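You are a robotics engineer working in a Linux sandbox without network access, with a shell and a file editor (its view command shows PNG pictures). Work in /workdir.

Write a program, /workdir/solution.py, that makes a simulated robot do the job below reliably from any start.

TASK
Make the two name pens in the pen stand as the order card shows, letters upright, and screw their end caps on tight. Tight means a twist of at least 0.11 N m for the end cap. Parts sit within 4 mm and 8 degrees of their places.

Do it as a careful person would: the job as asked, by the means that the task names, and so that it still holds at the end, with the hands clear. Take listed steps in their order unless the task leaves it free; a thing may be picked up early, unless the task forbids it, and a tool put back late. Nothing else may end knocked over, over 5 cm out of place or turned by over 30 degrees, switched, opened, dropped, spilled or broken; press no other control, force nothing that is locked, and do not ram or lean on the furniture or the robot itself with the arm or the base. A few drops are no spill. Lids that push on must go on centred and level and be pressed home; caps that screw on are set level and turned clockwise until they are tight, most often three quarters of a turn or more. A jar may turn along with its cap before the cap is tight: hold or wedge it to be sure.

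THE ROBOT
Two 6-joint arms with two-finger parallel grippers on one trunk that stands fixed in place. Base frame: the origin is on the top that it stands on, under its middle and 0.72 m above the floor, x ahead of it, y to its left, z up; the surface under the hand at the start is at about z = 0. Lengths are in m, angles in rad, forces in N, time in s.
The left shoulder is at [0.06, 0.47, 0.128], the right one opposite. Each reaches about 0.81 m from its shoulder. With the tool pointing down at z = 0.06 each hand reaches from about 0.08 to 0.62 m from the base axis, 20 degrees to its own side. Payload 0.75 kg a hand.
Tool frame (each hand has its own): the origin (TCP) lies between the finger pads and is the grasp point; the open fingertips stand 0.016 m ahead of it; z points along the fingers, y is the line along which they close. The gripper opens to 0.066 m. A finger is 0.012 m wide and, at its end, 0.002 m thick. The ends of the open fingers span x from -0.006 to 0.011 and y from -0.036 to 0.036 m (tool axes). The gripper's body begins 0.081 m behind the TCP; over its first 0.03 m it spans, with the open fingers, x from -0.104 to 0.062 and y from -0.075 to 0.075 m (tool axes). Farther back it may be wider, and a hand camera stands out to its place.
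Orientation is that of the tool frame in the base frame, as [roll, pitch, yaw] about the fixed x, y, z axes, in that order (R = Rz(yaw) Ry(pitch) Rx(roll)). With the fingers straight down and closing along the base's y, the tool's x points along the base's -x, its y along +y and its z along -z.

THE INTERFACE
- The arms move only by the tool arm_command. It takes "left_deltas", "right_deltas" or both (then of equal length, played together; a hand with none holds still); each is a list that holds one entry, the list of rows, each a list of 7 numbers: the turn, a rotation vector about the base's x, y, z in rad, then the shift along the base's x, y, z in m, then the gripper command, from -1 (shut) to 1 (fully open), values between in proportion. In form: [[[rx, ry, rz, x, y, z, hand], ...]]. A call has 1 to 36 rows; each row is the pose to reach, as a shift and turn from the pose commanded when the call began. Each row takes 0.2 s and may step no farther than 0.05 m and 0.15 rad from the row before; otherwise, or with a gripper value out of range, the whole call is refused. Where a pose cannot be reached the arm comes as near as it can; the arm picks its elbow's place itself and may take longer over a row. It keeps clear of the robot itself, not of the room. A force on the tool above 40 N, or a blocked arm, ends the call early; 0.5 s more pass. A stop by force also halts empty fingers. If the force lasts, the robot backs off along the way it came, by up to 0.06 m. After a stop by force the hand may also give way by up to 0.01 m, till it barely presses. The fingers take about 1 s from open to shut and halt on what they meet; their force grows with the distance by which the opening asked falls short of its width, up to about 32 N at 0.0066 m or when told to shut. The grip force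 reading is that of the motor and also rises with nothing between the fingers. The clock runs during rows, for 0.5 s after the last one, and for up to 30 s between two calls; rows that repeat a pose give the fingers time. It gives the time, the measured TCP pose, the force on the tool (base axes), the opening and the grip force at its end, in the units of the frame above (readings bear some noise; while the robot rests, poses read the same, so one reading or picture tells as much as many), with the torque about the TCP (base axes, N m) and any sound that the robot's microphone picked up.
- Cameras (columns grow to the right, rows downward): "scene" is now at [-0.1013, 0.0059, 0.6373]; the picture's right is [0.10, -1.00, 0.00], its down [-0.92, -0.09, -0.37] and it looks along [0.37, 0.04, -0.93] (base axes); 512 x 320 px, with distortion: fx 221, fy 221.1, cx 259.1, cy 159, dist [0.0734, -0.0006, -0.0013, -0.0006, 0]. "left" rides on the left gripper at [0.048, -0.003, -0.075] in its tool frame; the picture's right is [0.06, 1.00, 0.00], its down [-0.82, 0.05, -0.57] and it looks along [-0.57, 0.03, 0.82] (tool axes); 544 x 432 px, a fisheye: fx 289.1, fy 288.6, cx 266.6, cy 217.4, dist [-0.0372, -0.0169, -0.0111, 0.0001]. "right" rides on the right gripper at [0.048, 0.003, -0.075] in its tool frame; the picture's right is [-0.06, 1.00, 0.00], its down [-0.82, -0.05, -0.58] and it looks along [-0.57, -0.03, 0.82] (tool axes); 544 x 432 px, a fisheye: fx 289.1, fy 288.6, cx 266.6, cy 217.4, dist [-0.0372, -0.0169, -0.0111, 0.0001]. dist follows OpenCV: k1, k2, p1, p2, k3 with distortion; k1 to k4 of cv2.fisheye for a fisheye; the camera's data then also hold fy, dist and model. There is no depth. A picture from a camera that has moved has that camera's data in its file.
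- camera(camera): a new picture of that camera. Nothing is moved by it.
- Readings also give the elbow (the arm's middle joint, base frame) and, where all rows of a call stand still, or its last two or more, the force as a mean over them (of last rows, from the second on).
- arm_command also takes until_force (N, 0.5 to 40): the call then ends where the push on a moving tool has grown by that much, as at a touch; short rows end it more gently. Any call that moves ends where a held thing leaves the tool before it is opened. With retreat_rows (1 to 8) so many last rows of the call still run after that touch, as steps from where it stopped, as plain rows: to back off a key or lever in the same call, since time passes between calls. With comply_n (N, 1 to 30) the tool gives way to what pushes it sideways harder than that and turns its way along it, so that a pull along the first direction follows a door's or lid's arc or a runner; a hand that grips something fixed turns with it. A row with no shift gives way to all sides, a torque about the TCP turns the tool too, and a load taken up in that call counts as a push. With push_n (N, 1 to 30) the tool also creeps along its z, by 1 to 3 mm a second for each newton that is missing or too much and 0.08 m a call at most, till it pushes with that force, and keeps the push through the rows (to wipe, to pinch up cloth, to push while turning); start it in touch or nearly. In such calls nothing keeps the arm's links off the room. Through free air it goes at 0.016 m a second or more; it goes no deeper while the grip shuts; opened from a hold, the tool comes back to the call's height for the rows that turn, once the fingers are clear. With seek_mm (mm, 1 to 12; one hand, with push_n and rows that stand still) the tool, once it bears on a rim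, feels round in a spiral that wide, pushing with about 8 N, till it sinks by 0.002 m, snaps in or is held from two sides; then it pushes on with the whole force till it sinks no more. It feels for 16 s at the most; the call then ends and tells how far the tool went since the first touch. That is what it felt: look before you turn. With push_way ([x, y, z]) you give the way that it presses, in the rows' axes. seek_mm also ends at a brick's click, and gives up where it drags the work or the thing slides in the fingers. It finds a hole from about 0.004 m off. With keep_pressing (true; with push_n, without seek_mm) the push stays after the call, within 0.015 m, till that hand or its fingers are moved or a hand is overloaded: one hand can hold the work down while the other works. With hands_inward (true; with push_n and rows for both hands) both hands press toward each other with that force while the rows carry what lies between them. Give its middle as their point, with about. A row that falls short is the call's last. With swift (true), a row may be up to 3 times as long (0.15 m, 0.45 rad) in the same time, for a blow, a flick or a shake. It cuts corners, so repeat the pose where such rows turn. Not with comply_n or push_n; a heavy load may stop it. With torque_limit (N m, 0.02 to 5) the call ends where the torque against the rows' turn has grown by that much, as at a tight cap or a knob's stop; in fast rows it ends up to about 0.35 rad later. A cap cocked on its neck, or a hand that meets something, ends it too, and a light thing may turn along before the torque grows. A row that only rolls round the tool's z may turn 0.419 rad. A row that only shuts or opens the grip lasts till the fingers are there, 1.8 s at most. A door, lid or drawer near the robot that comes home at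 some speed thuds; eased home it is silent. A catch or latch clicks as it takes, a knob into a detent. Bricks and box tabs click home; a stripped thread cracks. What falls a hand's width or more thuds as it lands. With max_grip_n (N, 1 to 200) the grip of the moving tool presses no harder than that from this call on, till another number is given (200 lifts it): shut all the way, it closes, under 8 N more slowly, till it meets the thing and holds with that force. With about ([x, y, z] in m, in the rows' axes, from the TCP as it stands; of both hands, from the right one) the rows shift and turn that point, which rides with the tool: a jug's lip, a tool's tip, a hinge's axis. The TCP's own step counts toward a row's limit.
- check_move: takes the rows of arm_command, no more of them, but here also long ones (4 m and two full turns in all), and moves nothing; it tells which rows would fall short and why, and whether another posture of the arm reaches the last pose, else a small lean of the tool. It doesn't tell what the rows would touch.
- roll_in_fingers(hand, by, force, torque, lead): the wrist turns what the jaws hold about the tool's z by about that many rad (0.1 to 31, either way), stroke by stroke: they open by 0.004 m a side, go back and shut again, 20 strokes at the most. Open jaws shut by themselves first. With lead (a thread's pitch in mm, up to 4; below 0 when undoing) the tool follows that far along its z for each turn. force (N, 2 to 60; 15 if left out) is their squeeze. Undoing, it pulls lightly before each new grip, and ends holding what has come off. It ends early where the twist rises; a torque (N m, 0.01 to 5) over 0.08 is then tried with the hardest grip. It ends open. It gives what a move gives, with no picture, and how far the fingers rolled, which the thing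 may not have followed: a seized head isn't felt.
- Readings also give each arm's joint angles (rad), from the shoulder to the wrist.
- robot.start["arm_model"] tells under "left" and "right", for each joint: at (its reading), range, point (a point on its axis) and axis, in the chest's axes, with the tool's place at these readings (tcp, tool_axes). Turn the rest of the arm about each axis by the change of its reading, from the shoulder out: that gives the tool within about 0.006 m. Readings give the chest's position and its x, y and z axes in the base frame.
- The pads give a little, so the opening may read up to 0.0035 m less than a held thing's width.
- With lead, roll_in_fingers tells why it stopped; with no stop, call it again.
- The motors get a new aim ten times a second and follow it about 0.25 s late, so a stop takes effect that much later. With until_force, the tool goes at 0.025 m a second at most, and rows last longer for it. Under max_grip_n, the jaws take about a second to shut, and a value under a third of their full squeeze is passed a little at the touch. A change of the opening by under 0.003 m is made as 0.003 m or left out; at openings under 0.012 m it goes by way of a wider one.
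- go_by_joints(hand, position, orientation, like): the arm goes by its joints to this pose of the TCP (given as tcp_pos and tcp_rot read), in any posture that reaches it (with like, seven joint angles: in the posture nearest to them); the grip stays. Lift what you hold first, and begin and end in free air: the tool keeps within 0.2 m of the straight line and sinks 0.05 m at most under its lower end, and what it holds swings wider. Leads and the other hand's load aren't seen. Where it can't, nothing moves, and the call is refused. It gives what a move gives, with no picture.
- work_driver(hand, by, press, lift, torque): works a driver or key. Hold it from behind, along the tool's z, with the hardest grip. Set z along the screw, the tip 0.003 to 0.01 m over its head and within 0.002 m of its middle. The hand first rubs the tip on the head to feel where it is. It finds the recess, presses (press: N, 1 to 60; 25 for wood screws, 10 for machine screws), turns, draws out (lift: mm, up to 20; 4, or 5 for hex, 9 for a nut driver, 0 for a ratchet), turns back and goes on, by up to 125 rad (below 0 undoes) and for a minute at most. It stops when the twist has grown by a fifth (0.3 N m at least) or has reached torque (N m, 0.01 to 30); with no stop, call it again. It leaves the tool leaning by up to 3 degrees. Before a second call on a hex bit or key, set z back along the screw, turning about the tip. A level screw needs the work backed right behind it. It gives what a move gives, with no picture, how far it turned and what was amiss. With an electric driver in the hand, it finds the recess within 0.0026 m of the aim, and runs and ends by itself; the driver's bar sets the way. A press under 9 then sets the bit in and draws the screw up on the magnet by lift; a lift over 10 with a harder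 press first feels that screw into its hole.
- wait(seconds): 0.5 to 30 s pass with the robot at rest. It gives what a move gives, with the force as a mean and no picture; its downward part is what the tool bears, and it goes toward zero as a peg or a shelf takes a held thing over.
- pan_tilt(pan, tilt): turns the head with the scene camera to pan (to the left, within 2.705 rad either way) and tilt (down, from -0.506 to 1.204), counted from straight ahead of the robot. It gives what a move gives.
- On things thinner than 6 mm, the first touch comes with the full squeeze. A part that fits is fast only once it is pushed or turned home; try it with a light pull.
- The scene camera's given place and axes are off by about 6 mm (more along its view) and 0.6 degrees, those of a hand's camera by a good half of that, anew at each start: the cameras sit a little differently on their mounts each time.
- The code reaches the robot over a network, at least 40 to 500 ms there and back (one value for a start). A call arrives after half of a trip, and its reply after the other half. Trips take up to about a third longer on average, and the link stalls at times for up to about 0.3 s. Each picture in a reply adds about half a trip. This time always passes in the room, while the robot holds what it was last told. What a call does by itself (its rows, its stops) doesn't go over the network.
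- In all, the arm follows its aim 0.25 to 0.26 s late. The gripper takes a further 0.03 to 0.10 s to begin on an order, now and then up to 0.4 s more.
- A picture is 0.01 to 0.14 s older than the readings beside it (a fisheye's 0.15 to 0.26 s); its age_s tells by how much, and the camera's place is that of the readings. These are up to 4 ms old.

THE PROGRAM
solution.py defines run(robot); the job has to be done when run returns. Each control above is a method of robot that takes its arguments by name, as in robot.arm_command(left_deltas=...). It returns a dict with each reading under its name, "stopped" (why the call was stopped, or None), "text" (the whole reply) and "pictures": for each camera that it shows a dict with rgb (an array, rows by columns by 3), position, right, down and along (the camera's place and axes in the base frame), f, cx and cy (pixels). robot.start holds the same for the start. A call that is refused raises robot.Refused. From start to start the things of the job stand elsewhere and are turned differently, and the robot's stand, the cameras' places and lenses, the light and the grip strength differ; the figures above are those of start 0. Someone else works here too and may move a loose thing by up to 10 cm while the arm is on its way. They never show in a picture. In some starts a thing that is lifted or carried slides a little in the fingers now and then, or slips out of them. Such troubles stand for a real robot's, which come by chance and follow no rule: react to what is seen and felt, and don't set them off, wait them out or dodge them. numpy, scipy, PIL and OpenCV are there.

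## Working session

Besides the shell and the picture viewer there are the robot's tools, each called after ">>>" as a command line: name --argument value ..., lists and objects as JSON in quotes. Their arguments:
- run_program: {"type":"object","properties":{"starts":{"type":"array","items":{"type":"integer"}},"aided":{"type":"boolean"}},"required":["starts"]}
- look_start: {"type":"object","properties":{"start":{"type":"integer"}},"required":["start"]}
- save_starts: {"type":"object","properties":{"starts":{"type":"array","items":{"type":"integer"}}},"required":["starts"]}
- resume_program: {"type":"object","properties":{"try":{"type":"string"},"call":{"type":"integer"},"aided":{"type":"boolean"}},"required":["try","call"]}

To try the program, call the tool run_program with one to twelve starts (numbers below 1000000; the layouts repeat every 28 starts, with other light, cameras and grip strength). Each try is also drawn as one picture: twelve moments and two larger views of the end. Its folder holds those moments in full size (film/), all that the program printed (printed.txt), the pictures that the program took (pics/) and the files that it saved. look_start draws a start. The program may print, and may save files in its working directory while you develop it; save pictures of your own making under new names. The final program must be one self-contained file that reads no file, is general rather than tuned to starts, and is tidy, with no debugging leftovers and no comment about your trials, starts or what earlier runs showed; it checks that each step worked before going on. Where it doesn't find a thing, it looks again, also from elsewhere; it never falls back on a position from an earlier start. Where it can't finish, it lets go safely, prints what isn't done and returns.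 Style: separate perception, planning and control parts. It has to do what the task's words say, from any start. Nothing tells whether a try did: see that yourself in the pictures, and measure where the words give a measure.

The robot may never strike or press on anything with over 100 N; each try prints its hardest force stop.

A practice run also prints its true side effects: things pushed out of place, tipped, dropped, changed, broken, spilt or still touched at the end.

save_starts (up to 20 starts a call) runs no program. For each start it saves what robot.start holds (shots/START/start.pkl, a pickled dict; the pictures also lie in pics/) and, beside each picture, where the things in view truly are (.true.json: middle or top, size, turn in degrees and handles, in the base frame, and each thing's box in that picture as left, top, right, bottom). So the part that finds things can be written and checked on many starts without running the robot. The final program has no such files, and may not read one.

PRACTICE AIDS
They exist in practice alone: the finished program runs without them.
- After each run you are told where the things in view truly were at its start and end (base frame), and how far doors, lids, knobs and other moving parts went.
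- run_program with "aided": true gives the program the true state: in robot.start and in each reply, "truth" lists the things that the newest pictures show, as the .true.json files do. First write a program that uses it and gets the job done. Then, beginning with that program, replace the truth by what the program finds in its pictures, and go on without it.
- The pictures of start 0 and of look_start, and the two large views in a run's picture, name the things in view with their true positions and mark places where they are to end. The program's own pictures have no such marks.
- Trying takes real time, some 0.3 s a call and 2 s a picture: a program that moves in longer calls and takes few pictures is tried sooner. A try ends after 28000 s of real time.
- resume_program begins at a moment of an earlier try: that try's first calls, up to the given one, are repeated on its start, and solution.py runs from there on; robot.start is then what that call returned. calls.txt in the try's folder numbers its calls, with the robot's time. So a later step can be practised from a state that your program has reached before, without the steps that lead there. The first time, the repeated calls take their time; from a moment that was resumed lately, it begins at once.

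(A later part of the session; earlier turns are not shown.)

```bash
cd /workdir && wc -l src/*.py && cat src/10_geometry.py src/20_camera.py src/25_parts.py
```

```text
  151 src/10_geometry.py
  105 src/20_camera.py
  123 src/25_parts.py
   90 src/30_outline.py
   48 src/35_room.py
   93 src/45_letters.py
  164 src/48_bench.py
  111 src/49_calibration.py
  181 src/50_space.py
  191 src/55_moves.py
  127 src/60_arm.py
   52 src/70_job.py
 1436 total
import itertools
from dataclasses import dataclass, field
from functools import cached_property

import cv2
import numpy as np
from scipy import ndimage
from scipy.optimize import least_squares, linear_sum_assignment
from scipy.sparse.csgraph import dijkstra
from scipy.spatial.distance import cdist
from scipy.spatial.transform import Rotation

# ============================================================================
# Geometry
# ============================================================================

X, Y, UP = np.eye(3)
SIDES = ("left", "right")


def unit(v):
    v = np.asarray(v, float)
    return v / np.linalg.norm(v, axis=-1, keepdims=True)


def wrap(angle, period=2 * np.pi):
    return (angle + period / 2) % period - period / 2


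def heading(v):
    return np.arctan2(v[..., 1], v[..., 0])


def level(yaw):
    """The horizontal unit vector with this heading."""
    return np.stack([np.cos(yaw), np.sin(yaw), np.zeros_like(yaw)], -1)


def rotation(vector):
    return Rotation.from_rotvec(np.array(vector, float)).as_matrix()


def rotation_vector(matrix):
    return Rotation.from_matrix(matrix).as_rotvec()


def axis_turn(axis, angle):
    """Rotation matrices about a coordinate axis, for any array of angles."""
    angle = np.asarray(angle, float)
    i, j = (axis + 1) % 3, (axis + 2) % 3
    m = np.zeros(angle.shape + (3, 3))
    m[..., axis, axis] = 1
    m[..., i, i] = m[..., j, j] = np.cos(angle)
    m[..., j, i] = np.sin(angle)
    m[..., i, j] = -np.sin(angle)
    return m


def tool_frame(yaw, tilt=0.0, twist=0.0):
    """Fingers down, then leant by tilt toward the heading yaw; the camera trails."""
    return axis_turn(2, yaw) @ axis_turn(1, np.pi - np.asarray(tilt)) @ axis_turn(2, twist)


def apply(matrices, vectors):
    return np.einsum("...ij,...j->...i", matrices, vectors)


def transpose(matrices):
    return np.swapaxes(matrices, -1, -2)


class Kinematics:
    """Closed-form model of one arm, with the errors that calibration finds in it.

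    Joints: waist, shoulder, elbow, forearm roll, wrist pitch, wrist twist. The
    wrist pitch is kept positive, so that no path crosses the wrist's singularity.
    """

    JOINTS = [0, 1, 3, 4, 5, 6]
    ERROR_SPREAD = np.repeat([0.003, 0.005, 0.015, 0.05, 0.008, 0.003, 0.0015], 3)

    def __init__(self, model, chest):
        at, limits, point, axis = (np.array(model[key])[self.JOINTS] for key in ("at", "range", "point", "axis"))
        upper, fore, hand = point[2] - point[1], point[4] - point[2], np.array(model["tcp"]) - point[4]
        self.signs = np.sign([axis[0, 2], 1, 1, axis[3] @ fore, 1, axis[5] @ hand])
        self.shoulder = point[1] + chest
        self.lengths = np.linalg.norm([upper, fore, hand], axis=1)
        self.crook = np.arctan2(upper @ level(at[0] * self.signs[0]), upper[2]) - at[1]
        self.low, self.high = limits[:, 0] + 0.1, limits[:, 1] - 0.1
        self.low[[2, 4]] = 0.45, 0.3
        self.set_errors(0 * self.ERROR_SPREAD)

    def set_errors(self, errors):
        """Camera shift and turn, six joint offsets, base turn and shift, three link lengths."""
        self.errors = errors
        self.offsets, self.base_turn, self.true_shoulder = errors[6:12], rotation(errors[12:15]), self.shoulder + errors[15:18]
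        self.true_lengths = self.lengths + errors[18:]

    def forward(self, q, lengths):
        """Elbow, wrist, TCP and tool frame, from the shoulder."""
        waist = axis_turn(2, q[..., 0])
        elbow = lengths[0] * (waist @ axis_turn(1, q[..., 1] + self.crook))[..., 2]
        forearm = waist @ axis_turn(1, q[..., 1] + q[..., 2])
        wrist = elbow + lengths[1] * forearm[..., 2]
        frame = forearm @ axis_turn(2, q[..., 3]) @ axis_turn(1, q[..., 4]) @ axis_turn(2, q[..., 5])
        return elbow, wrist, wrist + lengths[2] * frame[..., 2], frame

    def inverse(self, tcp, frame, lengths):
        """Joints for a pose given from the shoulder; NaN where it is out of reach."""
        upper, fore, hand = lengths
        wrist = tcp - hand * frame[..., 2]
        out, up = np.hypot(wrist[..., 0], wrist[..., 1]), wrist[..., 2]
        with np.errstate(invalid="ignore"):
            bend = np.arccos((out ** 2 + up ** 2 - upper ** 2 - fore ** 2) / (2 * upper * fore))
        lean = np.arctan2(out, up) - np.arctan2(fore * np.sin(bend), upper + fore * np.cos(bend))
        waist = heading(wrist)
        m = transpose(axis_turn(2, waist) @ axis_turn(1, lean + bend)) @ frame
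        return np.stack(np.broadcast_arrays(
            waist, lean - self.crook, bend + self.crook, np.arctan2(m[..., 1, 2], m[..., 0, 2]),
            np.arccos(np.clip(m[..., 2, 2], -1, 1)), np.arctan2(m[..., 2, 1], -m[..., 2, 0])), -1)

    def read_pose(self, q):
        """The tool's pose as the robot itself reckons it."""
        _, _, tcp, frame = self.forward(q, self.lengths)
        return self.shoulder + tcp, frame

    def read_joints(self, position, frame):
        return self.inverse(position - self.shoulder, frame, self.lengths)

    def links(self, q):
        """True elbow, wrist, TCP and tool frame."""
        *points, frame = self.forward(q + self.offsets, self.true_lengths)
        return *(point @ self.base_turn.T + self.true_shoulder for point in points), self.base_turn @ frame

    def pose(self, q):
        return self.links(q)[2:]

    def joints(self, position, frame):
        """Joint readings at which the tool truly has this pose."""
        tcp = (position - self.true_shoulder) @ self.base_turn
        return self.inverse(tcp, self.base_turn.T @ frame, self.true_lengths) - self.offsets

    def room(self, q):
        """Angle left to the nearest joint limit; negative if there is none."""
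        return np.nan_to_num(np.minimum(q - self.low, self.high - q), nan=-1.0).min(-1)

    def jacobian(self, q, point):
        """Motion of a point that rides with the tool, per joint."""
        position, frame = self.pose(q + 1e-5 * np.vstack([np.zeros(6), np.eye(6)]))
        moved = position + frame @ point
        return (moved[1:] - moved[0]).T / 1e-5


# ============================================================================
# Perception
# ============================================================================

WOOD = np.array([190.0, 160.0, 110.0])


class View:
    """A picture with its lens and its place in the room; gain makes the table's colour WOOD."""

    def __init__(self, data, gain=1.0, arm=None, q=None):
        self.rgb = (np.asarray(data["rgb"])[..., :3] * gain).astype(np.float32)
        self.focal = np.array([data["f"], data.get("fy", data["f"])])
        self.middle = np.array([data["cx"], data["cy"]])
        self.dist = np.array(data.get("dist", np.zeros(5)), float)
        self.fisheye = data.get("model") == "fisheye"
        self.position, self.frame = given_place(data)
        self.arm, self.q = arm, q
        self.update()

    def update(self):
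        """Take over the newest calibration of the arm that carries the camera."""
        if self.arm is not None:
            self.position, self.frame = self.arm.camera_pose(self.q)

    def pixels(self, local):
        """Pixels of points given in the camera's axes."""
        x, y, z, k = local[..., 0], local[..., 1], local[..., 2], self.dist
        if self.fisheye:
            across = np.maximum(np.hypot(x, y), 1e-12)
            angle = np.arctan2(across, z)
            t = np.minimum(angle, 1.15) ** 2
            scale = angle * (1 + t * (k[0] + t * (k[1] + t * (k[2] + t * k[3])))) / across
            x, y = x * scale, y * scale
        else:
            a, b = x / np.maximum(z, 1e-3), y / np.maximum(z, 1e-3)
            r = np.minimum(a * a + b * b, 4.0)
            scale = 1 + r * (k[0] + r * (k[1] + r * k[4]))
            x = a * scale + 2 * k[2] * a * b + k[3] * (r + 2 * a * a)
            y = b * scale + 2 * k[3] * a * b + k[2] * (r + 2 * b * b)
        return np.stack([x, y], -1) * self.focal + self.middle

    def directions(self, pixels):
        """Inverse of pixels: unit vectors in the camera's axes."""
        aim = (np.asarray(pixels, float) - self.middle) / self.focal
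        flat = aim.copy()
        for _ in range(16):
            if self.fisheye:
                angle = np.linalg.norm(flat, axis=-1, keepdims=True)
                local = np.concatenate([flat * np.sinc(angle / np.pi), np.cos(angle)], -1)
            else:
                local = np.concatenate([flat, np.ones_like(flat[..., :1])], -1)
            flat += 0.7 * (aim - (self.pixels(local) - self.middle) / self.focal)
        return unit(local)

    def project(self, points):
        return self.pixels((np.asarray(points) - self.position) @ self.frame)

    def toward(self, points):
        return unit((np.asarray(points) - self.position) @ self.frame)

    def at_height(self, directions, z):
        """Where lines of sight, given in the camera's axes, come down to this height."""
        rays = directions @ self.frame.T
        return self.position + rays * (z - self.position[2]) / np.minimum(rays[..., 2:], -1e-3)

    def pixel_size(self, point):
        return np.linalg.norm(point - self.position, axis=-1) / self.focal[0]

    def holds(self, pixels, border):
        inside = ((pixels > border) & (pixels < np.array(self.rgb.shape[1::-1]) - border)).all(-1)
        return inside & (np.linalg.norm(pixels - self.middle, axis=-1) < (self.focal[0] - border if self.fisheye else np.inf))

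    def frames(self, points, border=6):
        return self.holds(self.project(points), border)

    def sample(self, points):
        """The colours at a grid of points in the room."""
        pixels = self.project(points).astype(np.float32)
        return cv2.remap(self.rgb, pixels[..., 0], pixels[..., 1], cv2.INTER_CUBIC, borderMode=cv2.BORDER_REPLICATE)

    @cached_property
    def spots(self):
        return find_spots(self)


def given_place(picture):
    axes = np.array([picture["right"], picture["down"], picture["along"]]).T
    return np.array(picture["position"], float), Rotation.from_matrix(axes).as_matrix()


def grid(centre, down, right, rows, columns):
    """Points centre + rows * down + columns * right, laid out as a picture."""
    return centre + np.multiply.outer(rows, down)[:, None] + np.multiply.outer(columns, right)


def white_balance(picture):
    view = View(picture)
    table = grid(np.zeros(3), X, Y, np.linspace(0, 0.5, 40), np.linspace(-0.5, 0.5, 70))
    colours = view.sample(table)[view.frames(table)]
    red, green, blue = colours.T
    wood = colours[(red > 0.97 * green) & (green > 1.08 * blue) & (red > 80)]
    return WOOD / np.median(wood, 0) if len(wood) > 20 else np.ones(3)


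# ---- The parts, and how they look


def tones(rgb):
    """Brightness, greenness and blueness on a log scale; all are zero for bare wood."""
    logs = np.log((np.maximum(rgb, 0) + 10) / (WOOD + 10))
    return logs.mean(-1), logs[..., 1] - logs[..., 0], logs[..., 2] - logs[..., 0]


def colour_range(light=(-9, 9), green=(-9, 9), blue=(-9, 9)):
    """A function that tells, from 0 to 1, whether colours lie within these tones."""
    def likeness(rgb):
        inside = [np.minimum(tone - low, high - tone) for tone, (low, high) in zip(tones(rgb), (light, green, blue))]
        return np.clip(0.5 + np.min(inside, 0) / 0.16, 0, 1)
    return likeness


def turned_shape(profile, sides=24):
    """Corner points of a body of revolution, from (radius, height) pairs in mm."""
    ring = level(np.arange(sides) * 2 * np.pi / sides)
    return 1e-3 * np.vstack([ring * radius + UP * height for radius, height in profile])


def round_bead_shape(radius, height):
    return turned_shape([(np.sqrt(radius ** 2 - z ** 2), z) for z in np.linspace(-height / 2, height / 2, 11)])


@dataclass(frozen=True, eq=False)
class Kind:
    """A sort of part. Its frame lies in the middle of what is gripped, z up along the hole or rod."""
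    name: str
    width: float
    height: float
    shape: np.ndarray
    colour: object
    lengths: tuple    # least and greatest extents of its patch of colour in a picture
    breadths: tuple
    least_score: float    # of a fit that can be believed


WHITE = colour_range(light=(-0.5, 9), green=(0.0, 0.32), blue=(0.23, 0.54))
GREY = colour_range(light=(-0.9, 9), green=(0.0, 0.32), blue=(0.18, 0.54))
DARK = colour_range(light=(-9, -0.75))
BARE_WOOD = colour_range(light=(-0.75, 0.4), green=(-0.14, 0.14), blue=(-0.3, 0.22))
MAT = colour_range(light=(-1.0, -0.15), green=(0.1, 0.4), blue=(0.48, 0.9))
BARREL = turned_shape([(5.9, -32), (5.9, 32)])

CUBE = Kind("letter bead", 0.015, 0.015, 0.0075 * np.array(list(itertools.product((-1, 1), repeat=3))),
            WHITE, (0.0135, 0.029), (0.011, 0.024), 0.72)
PINK = Kind("pink bead", 0.018, 0.014, round_bead_shape(9, 14),
            colour_range(light=(-1.2, 9), green=(-0.9, -0.17), blue=(-0.22, 0.3)), (0.013, 0.024), (0.010, 0.022), 0.4)
YELLOW = Kind("yellow bead", 0.026, 0.022, round_bead_shape(13, 22),
              colour_range(light=(-1.3, 9), green=(-0.2, 0.2), blue=(-9, -0.45)), (0.019, 0.033), (0.016, 0.031), 0.4)
CAP = Kind("end cap", 0.014, 0.014, turned_shape([(6.7, -7), (6.7, 3), (6.1, 5), (4.8, 6.4), (2.8, 7)]),
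           GREY, (0.006, 0.0165), (0.004, 0.014), 0.3)
TEAL = Kind("teal pen", 0.011, 0.064, BARREL, colour_range(green=(0.42, 9), blue=(0.45, 9)), (0.042, 0.078), (0.006, 0.02), 0.4)
PURPLE = Kind("purple pen", 0.011, 0.064, BARREL, colour_range(light=(-1.2, 9), green=(-9, -0.03), blue=(0.28, 9)),
              (0.042, 0.078), (0.006, 0.02), 0.4)
PENS = (TEAL, PURPLE)
KINDS = (CUBE, PINK, YELLOW, CAP, TEAL, PURPLE)

# What the order card shows on each pen, from the barrel up; a letter stands for its bead.
ORDER = {TEAL: [*"ELBBEP", PINK], PURPLE: [YELLOW, *"TOOS", YELLOW]}


def resting_height(kind):
    return (kind.width if kind in PENS else kind.height) / 2


@dataclass
class Spot:
    """A patch of a part's colour, in the camera's axes; sizes are angles."""
    kind: Kind
    direction: np.ndarray
    length: float
    breadth: float
    on_table: float    # the share of its surroundings that is bare table


def find_spots(view):
    smooth = cv2.GaussianBlur(view.rgb, (0, 0), 0.6)
    table, spots = np.maximum(BARE_WOOD(smooth), MAT(smooth)), []
    for kind in KINDS:
        mask = (kind.colour(smooth) > 0.5).astype(np.uint8)
        if kind is CUBE:
            bright = (tones(smooth)[0] > 0.1).astype(np.uint8)
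            mask &= cv2.dilate(bright, np.ones((31, 31), np.uint8)) & (bright | cv2.morphologyEx(mask, cv2.MORPH_OPEN, np.ones((3, 3), np.uint8)))
        for contour in cv2.findContours(mask, cv2.RETR_LIST, cv2.CHAIN_APPROX_SIMPLE)[0]:
            if not 0.5 <= -cv2.contourArea(contour, oriented=True) < 20000:
                continue
            corners = (cv2.convexHull(contour) + [[0.5, 0], [0, 0.5], [-0.5, 0], [0, -0.5]]).reshape(-1, 2)
            if not view.holds(corners, 2).all():
                continue
            rays = view.directions(corners)
            ahead = unit(rays.mean(0))
            across = unit(np.cross(Y, ahead))
            axes = np.array([across, np.cross(ahead, across)])
            hull = cv2.convexHull((1000 * rays @ axes.T / (rays @ ahead)[:, None]).astype(np.float32))
            m = cv2.moments(hull)
            spreads, ways = np.linalg.eigh(np.array([[m["mu20"], m["mu11"]], [m["mu11"], m["mu02"]]]) / m["m00"])
            breadth, length = np.sqrt(14 * spreads) / 1000
            middle = np.array([m["m10"], m["m01"]]) / m["m00"] / 1000
            ring = middle + (level(np.arange(24) / 24 * 2 * np.pi)[:, :2] * (0.5 * np.array([breadth, length]) + 0.5 * breadth + 0.008)) @ ways.T
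            around = ndimage.map_coordinates(table, view.pixels(ahead + ring @ axes).T[::-1], order=0, mode="nearest")
            spots.append(Spot(kind, unit(ahead + middle @ axes), length, breadth, around.mean()))
    return spots


def sightings(view, slack=0.0):
    """(spot, place on the table) for the spots that have the size of their kind there."""
    found = []
    for spot in view.spots:
        kind = spot.kind
        place = view.at_height(spot.direction, 0.0135 if kind in (CUBE, CAP) else resting_height(kind))
        place[2] = resting_height(kind)
        distance = np.linalg.norm(place - view.position)
        loose = 1 + slack + 50 * view.pixel_size(place)
        if distance < 1.0 and spot.on_table > (0.7 if kind is CAP else 0.4) and all(low / loose < size * distance < high * loose for size, (low, high)
                                  in ((spot.length, kind.lengths), (spot.breadth, kind.breadths))):
            found.append((spot, place))
    return found
```

```bash
cd /workdir && cat src/30_outline.py src/35_room.py src/45_letters.py
```

```text
# ---- Fitting the outline of a known convex shape to one or more pictures


def outline(view, corners, count=90):
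    """Points on the outline of a convex body as this view sees it, with outward normals."""
    rays = corners - view.position
    ahead = unit(rays.mean(0))
    across = unit(np.cross(ahead, view.frame[:, 1]))
    flat = rays @ np.array([across, np.cross(ahead, across)]).T / (rays @ ahead)[:, None]
    ring = cv2.convexHull(flat.astype(np.float32), returnPoints=False)[:, 0]
    ring = np.append(ring, ring[0])
    gone = np.concatenate([[0], np.cumsum(np.linalg.norm(np.diff(flat[ring], axis=0), axis=1))])
    marks = (np.arange(count) + 0.5) * gone[-1] / count
    points = np.column_stack([np.interp(marks, gone, axis) for axis in corners[ring].T])
    edges = np.diff(corners[ring], axis=0)[np.searchsorted(gone, marks) - 1]
    normals = unit(np.cross(edges, points - view.position))
    return points, normals * np.sign(((points - corners.mean(0)) * normals).sum(1))[:, None]


def edge_strength(view, points, normals, offsets, colour):
    """How much each place along each normal looks like the edge of a thing of this colour."""
    strip = view.sample(points[:, None] + offsets[:, None] * normals[:, None])
    pixel = view.pixel_size(points.mean(0)) / (offsets[1] - offsets[0])
    slope = pixel * np.linalg.norm(ndimage.gaussian_filter1d(np.sqrt(strip.clip(0) + 8), 0.7 * pixel, 1, order=1), axis=2)
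    strength = slope / (slope + 0.7)
    if colour is not None:
        inside = ndimage.shift(colour(strip), (0, 1.6 * pixel), order=1, mode="nearest")
        strength *= 0.15 + 0.85 * inside
    return strength


@dataclass
class Fit:
    position: np.ndarray
    frame: np.ndarray
    score: float
    swelling: float = 0.0


def fit_outline(views, shape, position, frame, freedom, colour=None, usable=None):
    """The pose near the given one whose outline lies best on edges in the pictures.

    Each row of freedom is a change (shift, turn, swelling) that the pose may be off by, either way.
    usable(view, points, normals) tells which outline points can be trusted.
    """
    freedom = np.array(freedom, float)
    spread = np.random.default_rng(0).uniform(-1, 1, (1200, len(freedom)))
    spread[0] = 0
    total, score = np.zeros(len(freedom)), 0.0
    for scales, count in (((1.0, 0.4, 0.15), 1200), ((0.12, 0.06, 0.03, 0.015), 300)):
        strengths, levers = [], []
        reach = scales[0] * 1.6 * np.linalg.norm(freedom[:, :3], axis=1).max() + 0.003
        step = max(min(view.pixel_size(position) for view in views) / 3, reach / 150)
        offsets = np.arange(-int(reach / step), int(reach / step) + 1) * step
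        for view in views:
            points, normals = outline(view, position + shape @ frame.T)
            keep = view.frames(points) & (True if usable is None else usable(view, points, normals))
            if keep.sum() >= 6:
                points, normals = points[keep], normals[keep]
                strengths.append(edge_strength(view, points, normals, offsets, colour))
                levers.append(np.column_stack([normals, np.cross(points - position, normals), np.ones(len(points))]) @ freedom.T / step)
        if not strengths:
            return Fit(position, frame, 0.0)
        strengths, levers, best = np.vstack(strengths), np.vstack(levers), np.zeros(len(freedom))
        for scale in scales:
            blur = 0.5 * scale * np.sqrt((levers ** 2).sum(1).mean()) / count ** (1 / max(len(freedom), 2))
            soft = ndimage.gaussian_filter1d(strengths, max(blur, 0.3), 1)
            trials = best + scale * spread[:count]
            where = np.clip(len(offsets) // 2 + total @ freedom[:, 6] / step + trials @ levers.T, 0, len(offsets) - 1.001)
            low, share, rows = where.astype(int), where % 1, np.arange(len(soft))
            scores = (soft[rows, low] * (1 - share) + soft[rows, low + 1] * share).mean(1)
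            pick = np.argmax(scores - 0.015 * ((total + trials) ** 2).sum(1))
            best, score = trials[pick], scores[pick]
        total, motion = total + best, best @ freedom
        position, frame = position + motion[:3], rotation(motion[3:6]) @ frame
    return Fit(position, frame, score, total @ freedom[:, 6])


def shifts(*vectors):
    return [[*v, 0, 0, 0, 0] for v in vectors]


def turns(*vectors):
    return [[0, 0, 0, *v, 0] for v in vectors]


def swelling(amount):
    return [[0, 0, 0, 0, 0, 0, amount]]


# ---- The stand and the order card

STAND_TOP = 0.043
CARD_WIDTH, CARD_HEIGHT = 0.42, 0.28
HOLE = turned_shape([(6.9, 0)])


def find_stand(view):
    """Rough middles of the two holes, by matching the stand's top in a view from above."""
    step, best = 0.002, (0.3, None)
    xs, ys = np.arange(0.05, 0.5, step), np.arange(-0.4, 0.4, step)
    top = view.sample(grid(UP * STAND_TOP, X, Y, xs, ys))
    offsets = grid(np.zeros(3), X, Y, np.arange(-14, 15) * step, np.arange(-40, 41) * step)
    for yaw in np.radians(np.arange(-40, 41, 2)):
        across, along, _ = np.moveaxis(offsets @ axis_turn(2, yaw), -1, 0)
        model = np.full(offsets.shape, (190, 135, 75), np.float32)
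        model[np.hypot(abs(along) - 0.045, across) < 0.007] = 40, 25, 10
        model[(abs(along - 0.064) < 0.004) & (abs(across) < 0.015)] = 50, 160, 145
        model[(abs(along + 0.064) < 0.004) & (abs(across) < 0.015)] = 135, 70, 150
        _, score, _, (column, row) = cv2.minMaxLoc(cv2.matchTemplate(top, cv2.GaussianBlur(model, (0, 0), 1), cv2.TM_CCOEFF_NORMED))
        if score > best[0]:
            middle, half = np.array([xs[row + 14], ys[column + 40], STAND_TOP]), 0.045 * level(yaw + np.pi / 2)
            best = score, {TEAL: middle + half, PURPLE: middle - half}
    return best[1]


def refine_hole(views, hole, reach=0.004):
    return fit_outline(views, HOLE, hole, np.eye(3), shifts(X * reach, Y * reach), DARK).position


def find_card(view):
    """The middle and the heading of the line along which the card's face meets the table."""
    step, best = 0.004, (0.0, None)
    xs, ys = np.arange(0.25, 0.85, step), np.arange(-0.7, 0.8, step)
    table = grid(np.zeros(3), X, Y, xs, ys)
    colours = view.sample(table)
    paper = (WHITE(colours) * (tones(colours)[0] > -0.2) * view.frames(table, 1)).astype(np.float32)
    offsets = grid(np.zeros(3), X, Y, np.arange(-30, 31) * step, np.arange(-65, 66) * step)
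    for yaw in np.radians(np.arange(-24, 25, 1.5)):
        behind, along, _ = np.moveaxis(offsets @ axis_turn(2, yaw), -1, 0)
        beside = abs(along) > CARD_WIDTH / 2
        model = np.where(beside | (behind < 0), -3.0 * (abs(behind + 0.005) < 0.025), np.exp(-np.abs(behind) / 0.03))
        _, score, _, (column, row) = cv2.minMaxLoc(cv2.matchTemplate(paper, model.astype(np.float32), cv2.TM_CCORR))
        if score > max(best[0], 100):
            best = score, (np.array([xs[row + 30], ys[column + 65], 0.0]), yaw)
    return best[1]


# ---- Letter beads: their faces, and what is written on them

LETTERS = "PEBLSOT"
FACE_STEP, FACE_RADIUS = 0.0004, 26    # faces are compared as pictures of 53 by 53 steps


def arc(x, y, half_width, half_height, start, end):
    angles = np.radians(np.linspace(start, end, 16))
    return [*zip(x + half_width * np.cos(angles), y + half_height * np.sin(angles))]


# Middle lines of the letters' strokes, in mm from the middle of the face, y up.
STROKES = {
    "P": [[(-2.4, -4.4), (-2.4, 3.7), *arc(0.7, 1.5, 2.3, 2.2, 90, -90), (-2.4, -0.7)]],
    "E": [[(3.3, 3.7), (-2.4, 3.7), (-2.4, -3.7), (3.5, -3.7)], [(-2.4, 0.1), (3.0, 0.1)]],
    "B": [[(-2.7, 0.1), (-2.7, 3.7), *arc(0.6, 1.9, 2.0, 1.8, 90, -90), (-2.7, 0.1)],
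          [(-2.7, 0.1), (-2.7, -3.7), *arc(0.8, -1.8, 2.2, 1.9, -90, 90)]],
    "L": [[(-2.2, 4.4), (-2.2, -3.7), (3.3, -3.7)]],
    "S": [arc(0, 2.0, 2.5, 1.8, 15, 255) + arc(0, -1.9, 2.8, 1.9, 75, -170)],
    "O": [arc(0, 0, 3.5, 3.8, 0, 180) + arc(0, 0, 3.5, 3.8, 180, 360)],
    "T": [[(-3.7, 3.7), (3.7, 3.7)], [(0, 3.7), (0, -4.4)]],
}
FACE_SPAN = np.arange(-FACE_RADIUS, FACE_RADIUS + 1) * FACE_STEP
FACE_NORMALS = np.vstack([np.eye(3), -np.eye(3)])


def disc(radius):
    return np.clip(0.5 + (radius - np.hypot(*np.meshgrid(FACE_SPAN, FACE_SPAN))) / 0.0008, 0, 1).astype(np.float32)


def letter_ink(letter):
    ink = np.zeros((8 * len(FACE_SPAN),) * 2, np.uint8)
    for stroke in STROKES[letter]:
        points = (np.array(stroke) * [1, -1.04] * 0.001 / FACE_STEP + FACE_RADIUS + 0.5) * 8
        cv2.polylines(ink, [points.astype(np.int32)], False, 1, thickness=int(8 * 0.0018 / FACE_STEP))
    return cv2.resize(ink.astype(np.float32), None, fx=1 / 8, fy=1 / 8, interpolation=cv2.INTER_AREA)


def top_model(yaw):
    edge = np.abs(grid(np.zeros(3), X, Y, FACE_SPAN, FACE_SPAN) @ axis_turn(2, yaw)).max(-1)
    return np.clip(0.5 + (0.0073 - edge) / 0.0008, 0, 1).astype(np.float32) - 1.3 * disc(0.0018)


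INKS = [letter_ink(letter) for letter in LETTERS]
TOP_YAWS = np.radians(np.arange(0, 90, 3))
TOP_MODELS = [top_model(yaw) for yaw in TOP_YAWS]


def best_match(picture, model):
    """The best correlation of a model with a picture, and its offset from the middle in rows and columns."""
    scores = np.pad(cv2.matchTemplate(picture, model, cv2.TM_CCOEFF_NORMED), 1, "reflect")
    row, column = np.add(np.unravel_index(scores[1:-1, 1:-1].argmax(), np.subtract(scores.shape, 2)), 1)
    before, peak, after = np.transpose([scores[row - 1:row + 2, column], scores[row, column - 1:column + 2]])
    fine = 0.5 * (before - after) / np.minimum(before - 2 * peak + after, -1e-9)
    return peak[0], [row, column] + fine - (np.array(scores.shape) - 1) / 2


def face_picture(view, centre, down, right, radius):
    span = np.arange(-radius, radius + 1) * FACE_STEP
    return np.sqrt(view.sample(grid(centre, down, right, span, span))[..., 2].clip(0))


def unshaded(picture):
    return picture - cv2.GaussianBlur(picture, (0, 0), 5)


def fit_cube(view, position, reach):
    """A cube on the table, by its bright top."""
    picture = face_picture(view, position + UP * CUBE.height / 2, X, Y, FACE_RADIUS + int(reach / FACE_STEP))
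    scores, offsets = zip(*(best_match(picture, model) for model in TOP_MODELS))
    best = np.argmax(scores)
    return Fit(position + np.append(offsets[best] * FACE_STEP, 0), axis_turn(2, TOP_YAWS[best]), scores[best])


def read_cube(view, position, frame):
    """Evidence for each letter (columns) with each of the cube's faces (rows) as its upper one."""
    evidence, axes = np.zeros((len(FACE_NORMALS), len(LETTERS))), FACE_NORMALS @ frame.T
    sight, pixel = unit(view.position - position), view.pixel_size(position)
    for normal in axes[axes @ sight > 0.25]:
        weight = min(1.0, (CUBE.width * (normal @ sight) / pixel / 20) ** 2)
        for row, up in zip(evidence, axes):
            is_end = abs(up @ normal) > 0.5
            up = axes[np.argmin(np.abs(axes @ normal))] if is_end else up
            right = np.cross(up, normal)
            picture = face_picture(view, position + normal * CUBE.width / 2, -up, right, 17)
            picture = unshaded(np.minimum(picture, np.percentile(picture[4:-4, 4:-4], 80)))
            blurs = [0.6 * pixel / FACE_STEP / np.linalg.norm(np.cross(sight, way)) for way in (right, up)]
            models = [unshaded(cv2.GaussianBlur(-ink, (0, 0), blurs[0], sigmaY=blurs[1])[9:-9, 9:-9])[3:-3, 3:-3]
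                      for ink in ([disc(0.0018)] if is_end else INKS)]
            row -= weight * np.log(1.02 - np.maximum([best_match(picture, model)[0] for model in models], 0) ** 2)
    return evidence
```

```bash
cd /workdir && cat src/48_bench.py src/49_calibration.py
```

```text
# ---- What is known about the bench

PEN_BELOW, PEN_ABOVE = 0.045, 0.145    # from the middle of the barrel to the nib and to the rod's tip
ROD_TOP, ROD_LENGTH = 0.194, 0.109     # of a pen that stands in its hole


@dataclass(eq=False)
class Part:
    kind: Kind
    position: np.ndarray
    frame: np.ndarray = field(default_factory=lambda: np.eye(3))
    letters: np.ndarray = field(default_factory=lambda: np.zeros(len(LETTERS)))    # evidence for each
    weight: float = 0.0
    sighted: list = field(default_factory=list)    # (view, place)

    def balls(self):
        if self.kind not in PENS:
            return np.array([[*self.position, (0.66 if self.kind is CUBE else 0.52) * self.kind.width]])
        along = [self.position + self.frame[:, 2] * z for z in (0.006 - PEN_BELOW, 0.032, PEN_ABOVE)]
        return np.vstack([balls_along(along[0], along[1], 0.007), balls_along(along[1], along[2], 0.003)])


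class Bench:
    """The fixed things, the parts that lie loose, and what is on the pens that stand."""

    def __init__(self, arms, post_top):
        self.bases = [arm.kin.shoulder * [1, 1, 0] for arm in arms]
        self.post_top = post_top
        self.holes = self.card = None
        self.parts = []
        self.stacks = {}

    def stand_frame(self):
        return axis_turn(2, heading(self.holes[TEAL] - self.holes[PURPLE]) - np.pi / 2)

    def space(self, extra_balls=(), without=()):
        """The obstacles, but for some parts or standing pens."""
        columns = [[0, 0, 0.054, 0.045], [0, 0, 0.045, 0.065], [0, 0, 0.036, 0.115]]
        boxes = [(np.array([0.78, 0, 0.5]), np.eye(3), np.array([0.15, 1.0, 0.5]))]
        for base in self.bases:
            columns += [[*base[:2], 0.108, 0.012], [*base[:2], 0.07, 0.086], [*base[:2], 0.058, 0.18]]
            boxes.append((base + [-0.13, 0, 0], np.eye(3), np.array([0.075, 0.065, 0.058])))
        if self.card is not None:
            axes = axis_turn(2, self.card[1]) @ axis_turn(1, 0.17)
            half = np.array([0.06, CARD_WIDTH / 2 + 0.01, CARD_HEIGHT / 2 + 0.02])
            boxes.append((self.card[0] + axes @ [half[0] - 0.005, 0, CARD_HEIGHT / 2], axes, half))
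        if self.holes is not None:
            middle = (self.holes[TEAL] + self.holes[PURPLE]) / 2 * [1, 1, 0]
            boxes += [(middle, self.stand_frame(), np.array(half)) for half in ([0.023, 0.076, STAND_TOP], [0.036, 0.096, 0.009])]
        for pen, stack in self.stacks.items():
            if pen not in without:
                beads = sum(kind_of(item).height for item in stack)
                columns += [[*self.holes[pen][:2], 0.007, ROD_TOP + 0.002]]
                columns += [[*self.holes[pen][:2], 0.014, ROD_TOP - ROD_LENGTH + beads]] if stack else []
        balls = [balls_along([0, 0, 0.11], self.post_top, 0.034), [[*self.post_top, 0.08]], *extra_balls]
        balls += [part.balls() for part in self.parts if part not in without]
        return Space(np.vstack(balls), np.array(columns), boxes)

    def lacks(self, kind):
        return wanted(kind) - sum(part.kind is kind for part in self.parts)

    def fixtures(self):
        """The obstacles that are no loose parts."""
        return self.space(without=self.parts)

    def sightings(self, view):
        """The view's sightings that lie on the open table, in free sight."""
        found, space = sightings(view), self.fixtures()
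        if not found:
            return []
        places = np.array([place for _, place in found])
        lines = places[:, None] + np.linspace(0.003, 0.3, 50)[:, None] * unit(view.position - places)[:, None]
        reach = np.linalg.norm(view.position - places, axis=1)[:, None] > np.linspace(0.003, 0.3, 50)
        free = space.gaps(lines, np.where(reach, -0.003, -1.0)) > 0
        free &= (places[:, 0] > -0.14) & (np.abs(places[:, 1]) < 0.66)
        return [sighting for sighting, is_free in zip(found, free) if is_free]


def kind_of(item):
    """The kind of an entry of the order."""
    return CUBE if isinstance(item, str) else item


def gather(bench, views, gate=0.012):
    """Parts from the sightings that agree between views, the best attested first."""
    found = [(spot, place, view) for view in views for spot, place in bench.sightings(view)]
    parts = []
    for kind in KINDS:
        own = [entry for entry in found if entry[0].kind is kind]
        places = np.array([place for _, place, _ in own]).reshape(-1, 3)
        pixels = np.array([view.pixel_size(place) for _, place, view in own])
        weights = 1 / (1 + (pixels / 0.001) ** 2)
        near = cdist(places, places) < gate + 2 * np.maximum.outer(pixels, pixels)
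        while weights.any():
            members = near[np.argmax(near @ weights * (weights > 0))] & (weights > 0)
            position = np.average(places[members], 0, weights[members])
            sighted = [(own[i][2], places[i]) for i in np.flatnonzero(members)]
            parts.append(Part(kind, position, weight=weights[members].sum(), sighted=sighted))
            weights[members] = 0
    return sorted(parts, key=lambda part: -part.weight)


def wanted(kind):
    """How many parts of this kind the order takes."""
    return 1 if kind in PENS else 2 if kind is CAP else sum(kind_of(item) is kind for items in ORDER.values() for item in items)


def locate(view, part, reach):
    """The pose of a part on the table, as one close picture shows it."""
    if part.kind is CUBE:
        return fit_cube(view, part.position, reach)
    freedom = shifts(X * reach, Y * reach) + (turns(UP * 0.12) if part.kind in PENS else [])
    return fit_outline([view], part.kind.shape, part.position, part.frame, freedom, None if part.kind is CAP else part.kind.colour)


def pen_frame(yaw):
    """The frame of a pen that lies with its rod toward this heading."""
    return axis_turn(2, yaw) @ axis_turn(1, np.pi / 2)


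def find_pen_heading(part):
    """Where the rod points, from all views that sighted the barrel."""
    yaws, scores = np.radians(np.arange(0, 360, 1.5)), 0
    along, across = level(yaws)[:, None], level(yaws + np.pi / 2)[:, None]
    for view, place in part.sighted:
        def covered(offset):
            colours = view.sample(place + np.linspace(0.045, 0.14, 30)[:, None] * along + offset * across)
            return 1 - np.maximum(BARE_WOOD(colours), MAT(colours))
        rod = (covered(0) - np.maximum(covered(-0.007), covered(0.007))).clip(0).mean(1)
        barrel = part.kind.colour(view.sample(place + np.linspace(-0.028, 0.028, 12)[:, None] * along)).mean(1)
        scores += (rod + 2 * barrel) / view.pixel_size(place)
    return yaws[np.argmax(scores)]


def refine(part):
    """Settle the pose of a gathered part, and read it, from the views that sighted it."""
    if part.kind in PENS:
        part.frame = pen_frame(find_pen_heading(part))
    fits = [(view, locate(view, Part(part.kind, place, part.frame), 0.004))
            for view, place in part.sighted if view.pixel_size(place) < 0.0016]
    fits = [(view, fit) for view, fit in fits if fit.score > part.kind.least_score]
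    if not fits:
        return
    weights = np.array([view.pixel_size(part.position) ** -2 for view, _ in fits])
    part.position = np.average([fit.position for _, fit in fits], 0, weights)
    if part.kind is CUBE:
        part.frame = axis_turn(2, np.angle(weights @ np.exp([4j * heading(fit.frame[:, 0]) for _, fit in fits])) / 4)
        part.letters = sum(read_cube(view, fit.position, part.frame)[2] for view, fit in fits)


def overlap(a, b):
    balls_a, balls_b = a.balls(), b.balls()
    return (cdist(balls_a[:, :3], balls_b[:, :3]) - balls_a[:, 3:] - balls_b[:, 3]).min() < 0


def add_parts(bench, views):
    """Enter the parts that these views show and that the bench still lacks."""
    for part in sorted(gather(bench, views), key=lambda part: (part.kind is CAP, -part.weight)):
        if part.weight > 0.3 and bench.lacks(part.kind):
            refine(part)
            if not any(overlap(part, other) for other in bench.parts):
                bench.parts.append(part)


# ---- Calibration of both arms and the scene camera on the beads that lie about

MARK_KINDS = (CUBE, PINK, YELLOW, TEAL, PURPLE)
FINGERTIPS = np.array([[0.0088, -0.033, 0.016], [0.0088, 0.033, 0.016]])    # their near corners, wide open


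def find_fingertips(arm, views):
    """The directions in which the hand's camera sees the corners of its open fingers."""
    backdrop = np.percentile([view.rgb.mean(2) for view in views], 80, axis=0)
    corners = []
    for tip in FINGERTIPS:
        column, row = arm.lens.pixels((tip - arm.mount[0]) @ arm.mount[1]).astype(int) - 40
        patch = cv2.resize(backdrop[row:row + 80, column:column + 80], None, fx=4, fy=4, interpolation=cv2.INTER_CUBIC)
        rows, columns = np.nonzero(patch < np.percentile(patch, [2, 90]).mean())
        best = np.argmin(rows + 0.6 * np.sign(tip[1]) * columns)
        corners.append([column + (columns[best] - 1.5) / 4, row + (rows[best] - 1.5) / 4])
    return arm.lens.directions(corners)


@dataclass
class Match:
    """A mark as one view shows it."""
    view: View
    mark: Part
    direction: np.ndarray
    doubt: float


def match_roughly(view, marks):
    """The marks that an uncalibrated view shows, told by their pattern."""
    found = [(spot.kind, place) for spot, place in sightings(view, slack=0.15) if spot.kind in MARK_KINDS]
    if len(found) < 4:
        return []
    seen, expected = view.toward([place for _, place in found]), view.toward([mark.position for mark in marks])
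    unlike = 9.0 * np.array([[mark.kind is not kind for kind, _ in found] for mark in marks])
    best = 3.0, []
    for i, j in np.argwhere(cdist(expected, seen) + unlike < 0.2):
        turn = rotation(np.cross(expected[i], seen[j]))
        for gate in (0.07, 0.05, 0.035):
            misses = cdist(expected @ turn.T, seen) + unlike
            rows, columns = linear_sum_assignment(np.minimum(misses, gate))
            near = misses[rows, columns] < gate
            rows, columns = rows[near], columns[near]
            if len(rows) < 3:
                break
            turn = Rotation.align_vectors(seen[columns], expected[rows])[0].as_matrix()
        score = (1 - 0.5 * misses[rows, columns] / gate).sum() - 3 * np.linalg.norm(rotation_vector(turn))
        if score > best[0]:
            best = score, [Match(view, marks[row], seen[column], 3.0) for row, column in zip(rows, columns)]
    return best[1]


def match_closely(mark):
    """A mark in the views that sighted it, measured finely where they are sharp enough."""
    matches = []
    for view, place in mark.sighted:
        fit = locate(view, Part(mark.kind, place), 0.004) if mark.kind not in PENS and view.pixel_size(place) < 0.0016 else None
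        is_fine = fit is not None and fit.score > mark.kind.least_score
        matches.append(Match(view, mark, view.toward(fit.position if is_fine else place), 1.0 if is_fine else 4.0))
    return matches


def adjust(arms, head, marks, matches):
    """Bundle adjustment of the arms' errors, the head's error and the marks' places."""
    groups = [[match for match in matches if match.view.arm is owner] for owner in (*arms, head)]
    data = [(owner, *map(np.array, zip(*[(m.view.q, marks.index(m.mark), m.direction, m.doubt) for m in group])))
            for owner, group in zip((*arms, head), groups) if group]
    places = np.array([mark.position for mark in marks])
    spreads = [Kinematics.ERROR_SPREAD, Kinematics.ERROR_SPREAD, Head.ERROR_SPREAD, np.full(2 * len(marks), 0.03)]
    spread = np.concatenate(spreads)

    def take(x):
        *arm_errors, head.errors, moves = np.split(x * spread, np.cumsum([len(part) for part in spreads[:-1]]))
        for arm, errors in zip(arms, arm_errors):
            arm.kin.set_errors(errors)
        return places + np.pad(moves.reshape(-1, 2), ((0, 0), (0, 1)))

    def residuals(x):
        points, parts = take(x), [x]
        for arm in arms:
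            position, frame = arm.camera_in_hand()
            parts.append((unit((FINGERTIPS - position) @ frame) - arm.fingertips).ravel() / 0.002)
        for owner, q, numbers, seen, doubt in data:
            position, frame = owner.camera_pose(q)
            lines = apply(transpose(frame), points[numbers] - position)
            misses = (unit(lines) - seen) / (doubt * (0.0011 + 0.0003 / np.linalg.norm(lines, axis=1)))[:, None]
            squares = (misses ** 2).sum(1, keepdims=True) / 4 + 1e-12
            parts.append((misses * np.sqrt(np.log1p(squares) / squares)).ravel())
        return np.concatenate(parts)

    first = np.concatenate([arms[0].kin.errors, arms[1].kin.errors, head.errors, np.zeros(2 * len(marks))]) / spread
    for mark, place in zip(marks, take(least_squares(residuals, first, max_nfev=60).x)):
        mark.position = place


def calibrate(arms, head, bench, overviews, views):
    for arm in arms:
        arm.fingertips = find_fingertips(arm, [view for view in views if view.arm is arm])
    marks = [part for part in gather(bench, overviews) if part.kind in MARK_KINDS]
    matches = [match for view in views for match in match_roughly(view, marks)]
    matches += [match for mark in marks for match in match_closely(mark)]
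    for again in (True, True, False):
        adjust(arms, head, marks, matches)
        for view in overviews + views:
            view.update()
        if again:
            marks = [part for part in gather(bench, overviews + views) if part.kind in MARK_KINDS and len(part.sighted) > 2]
            matches = [match for mark in marks for match in match_closely(mark)]
    return matches
```

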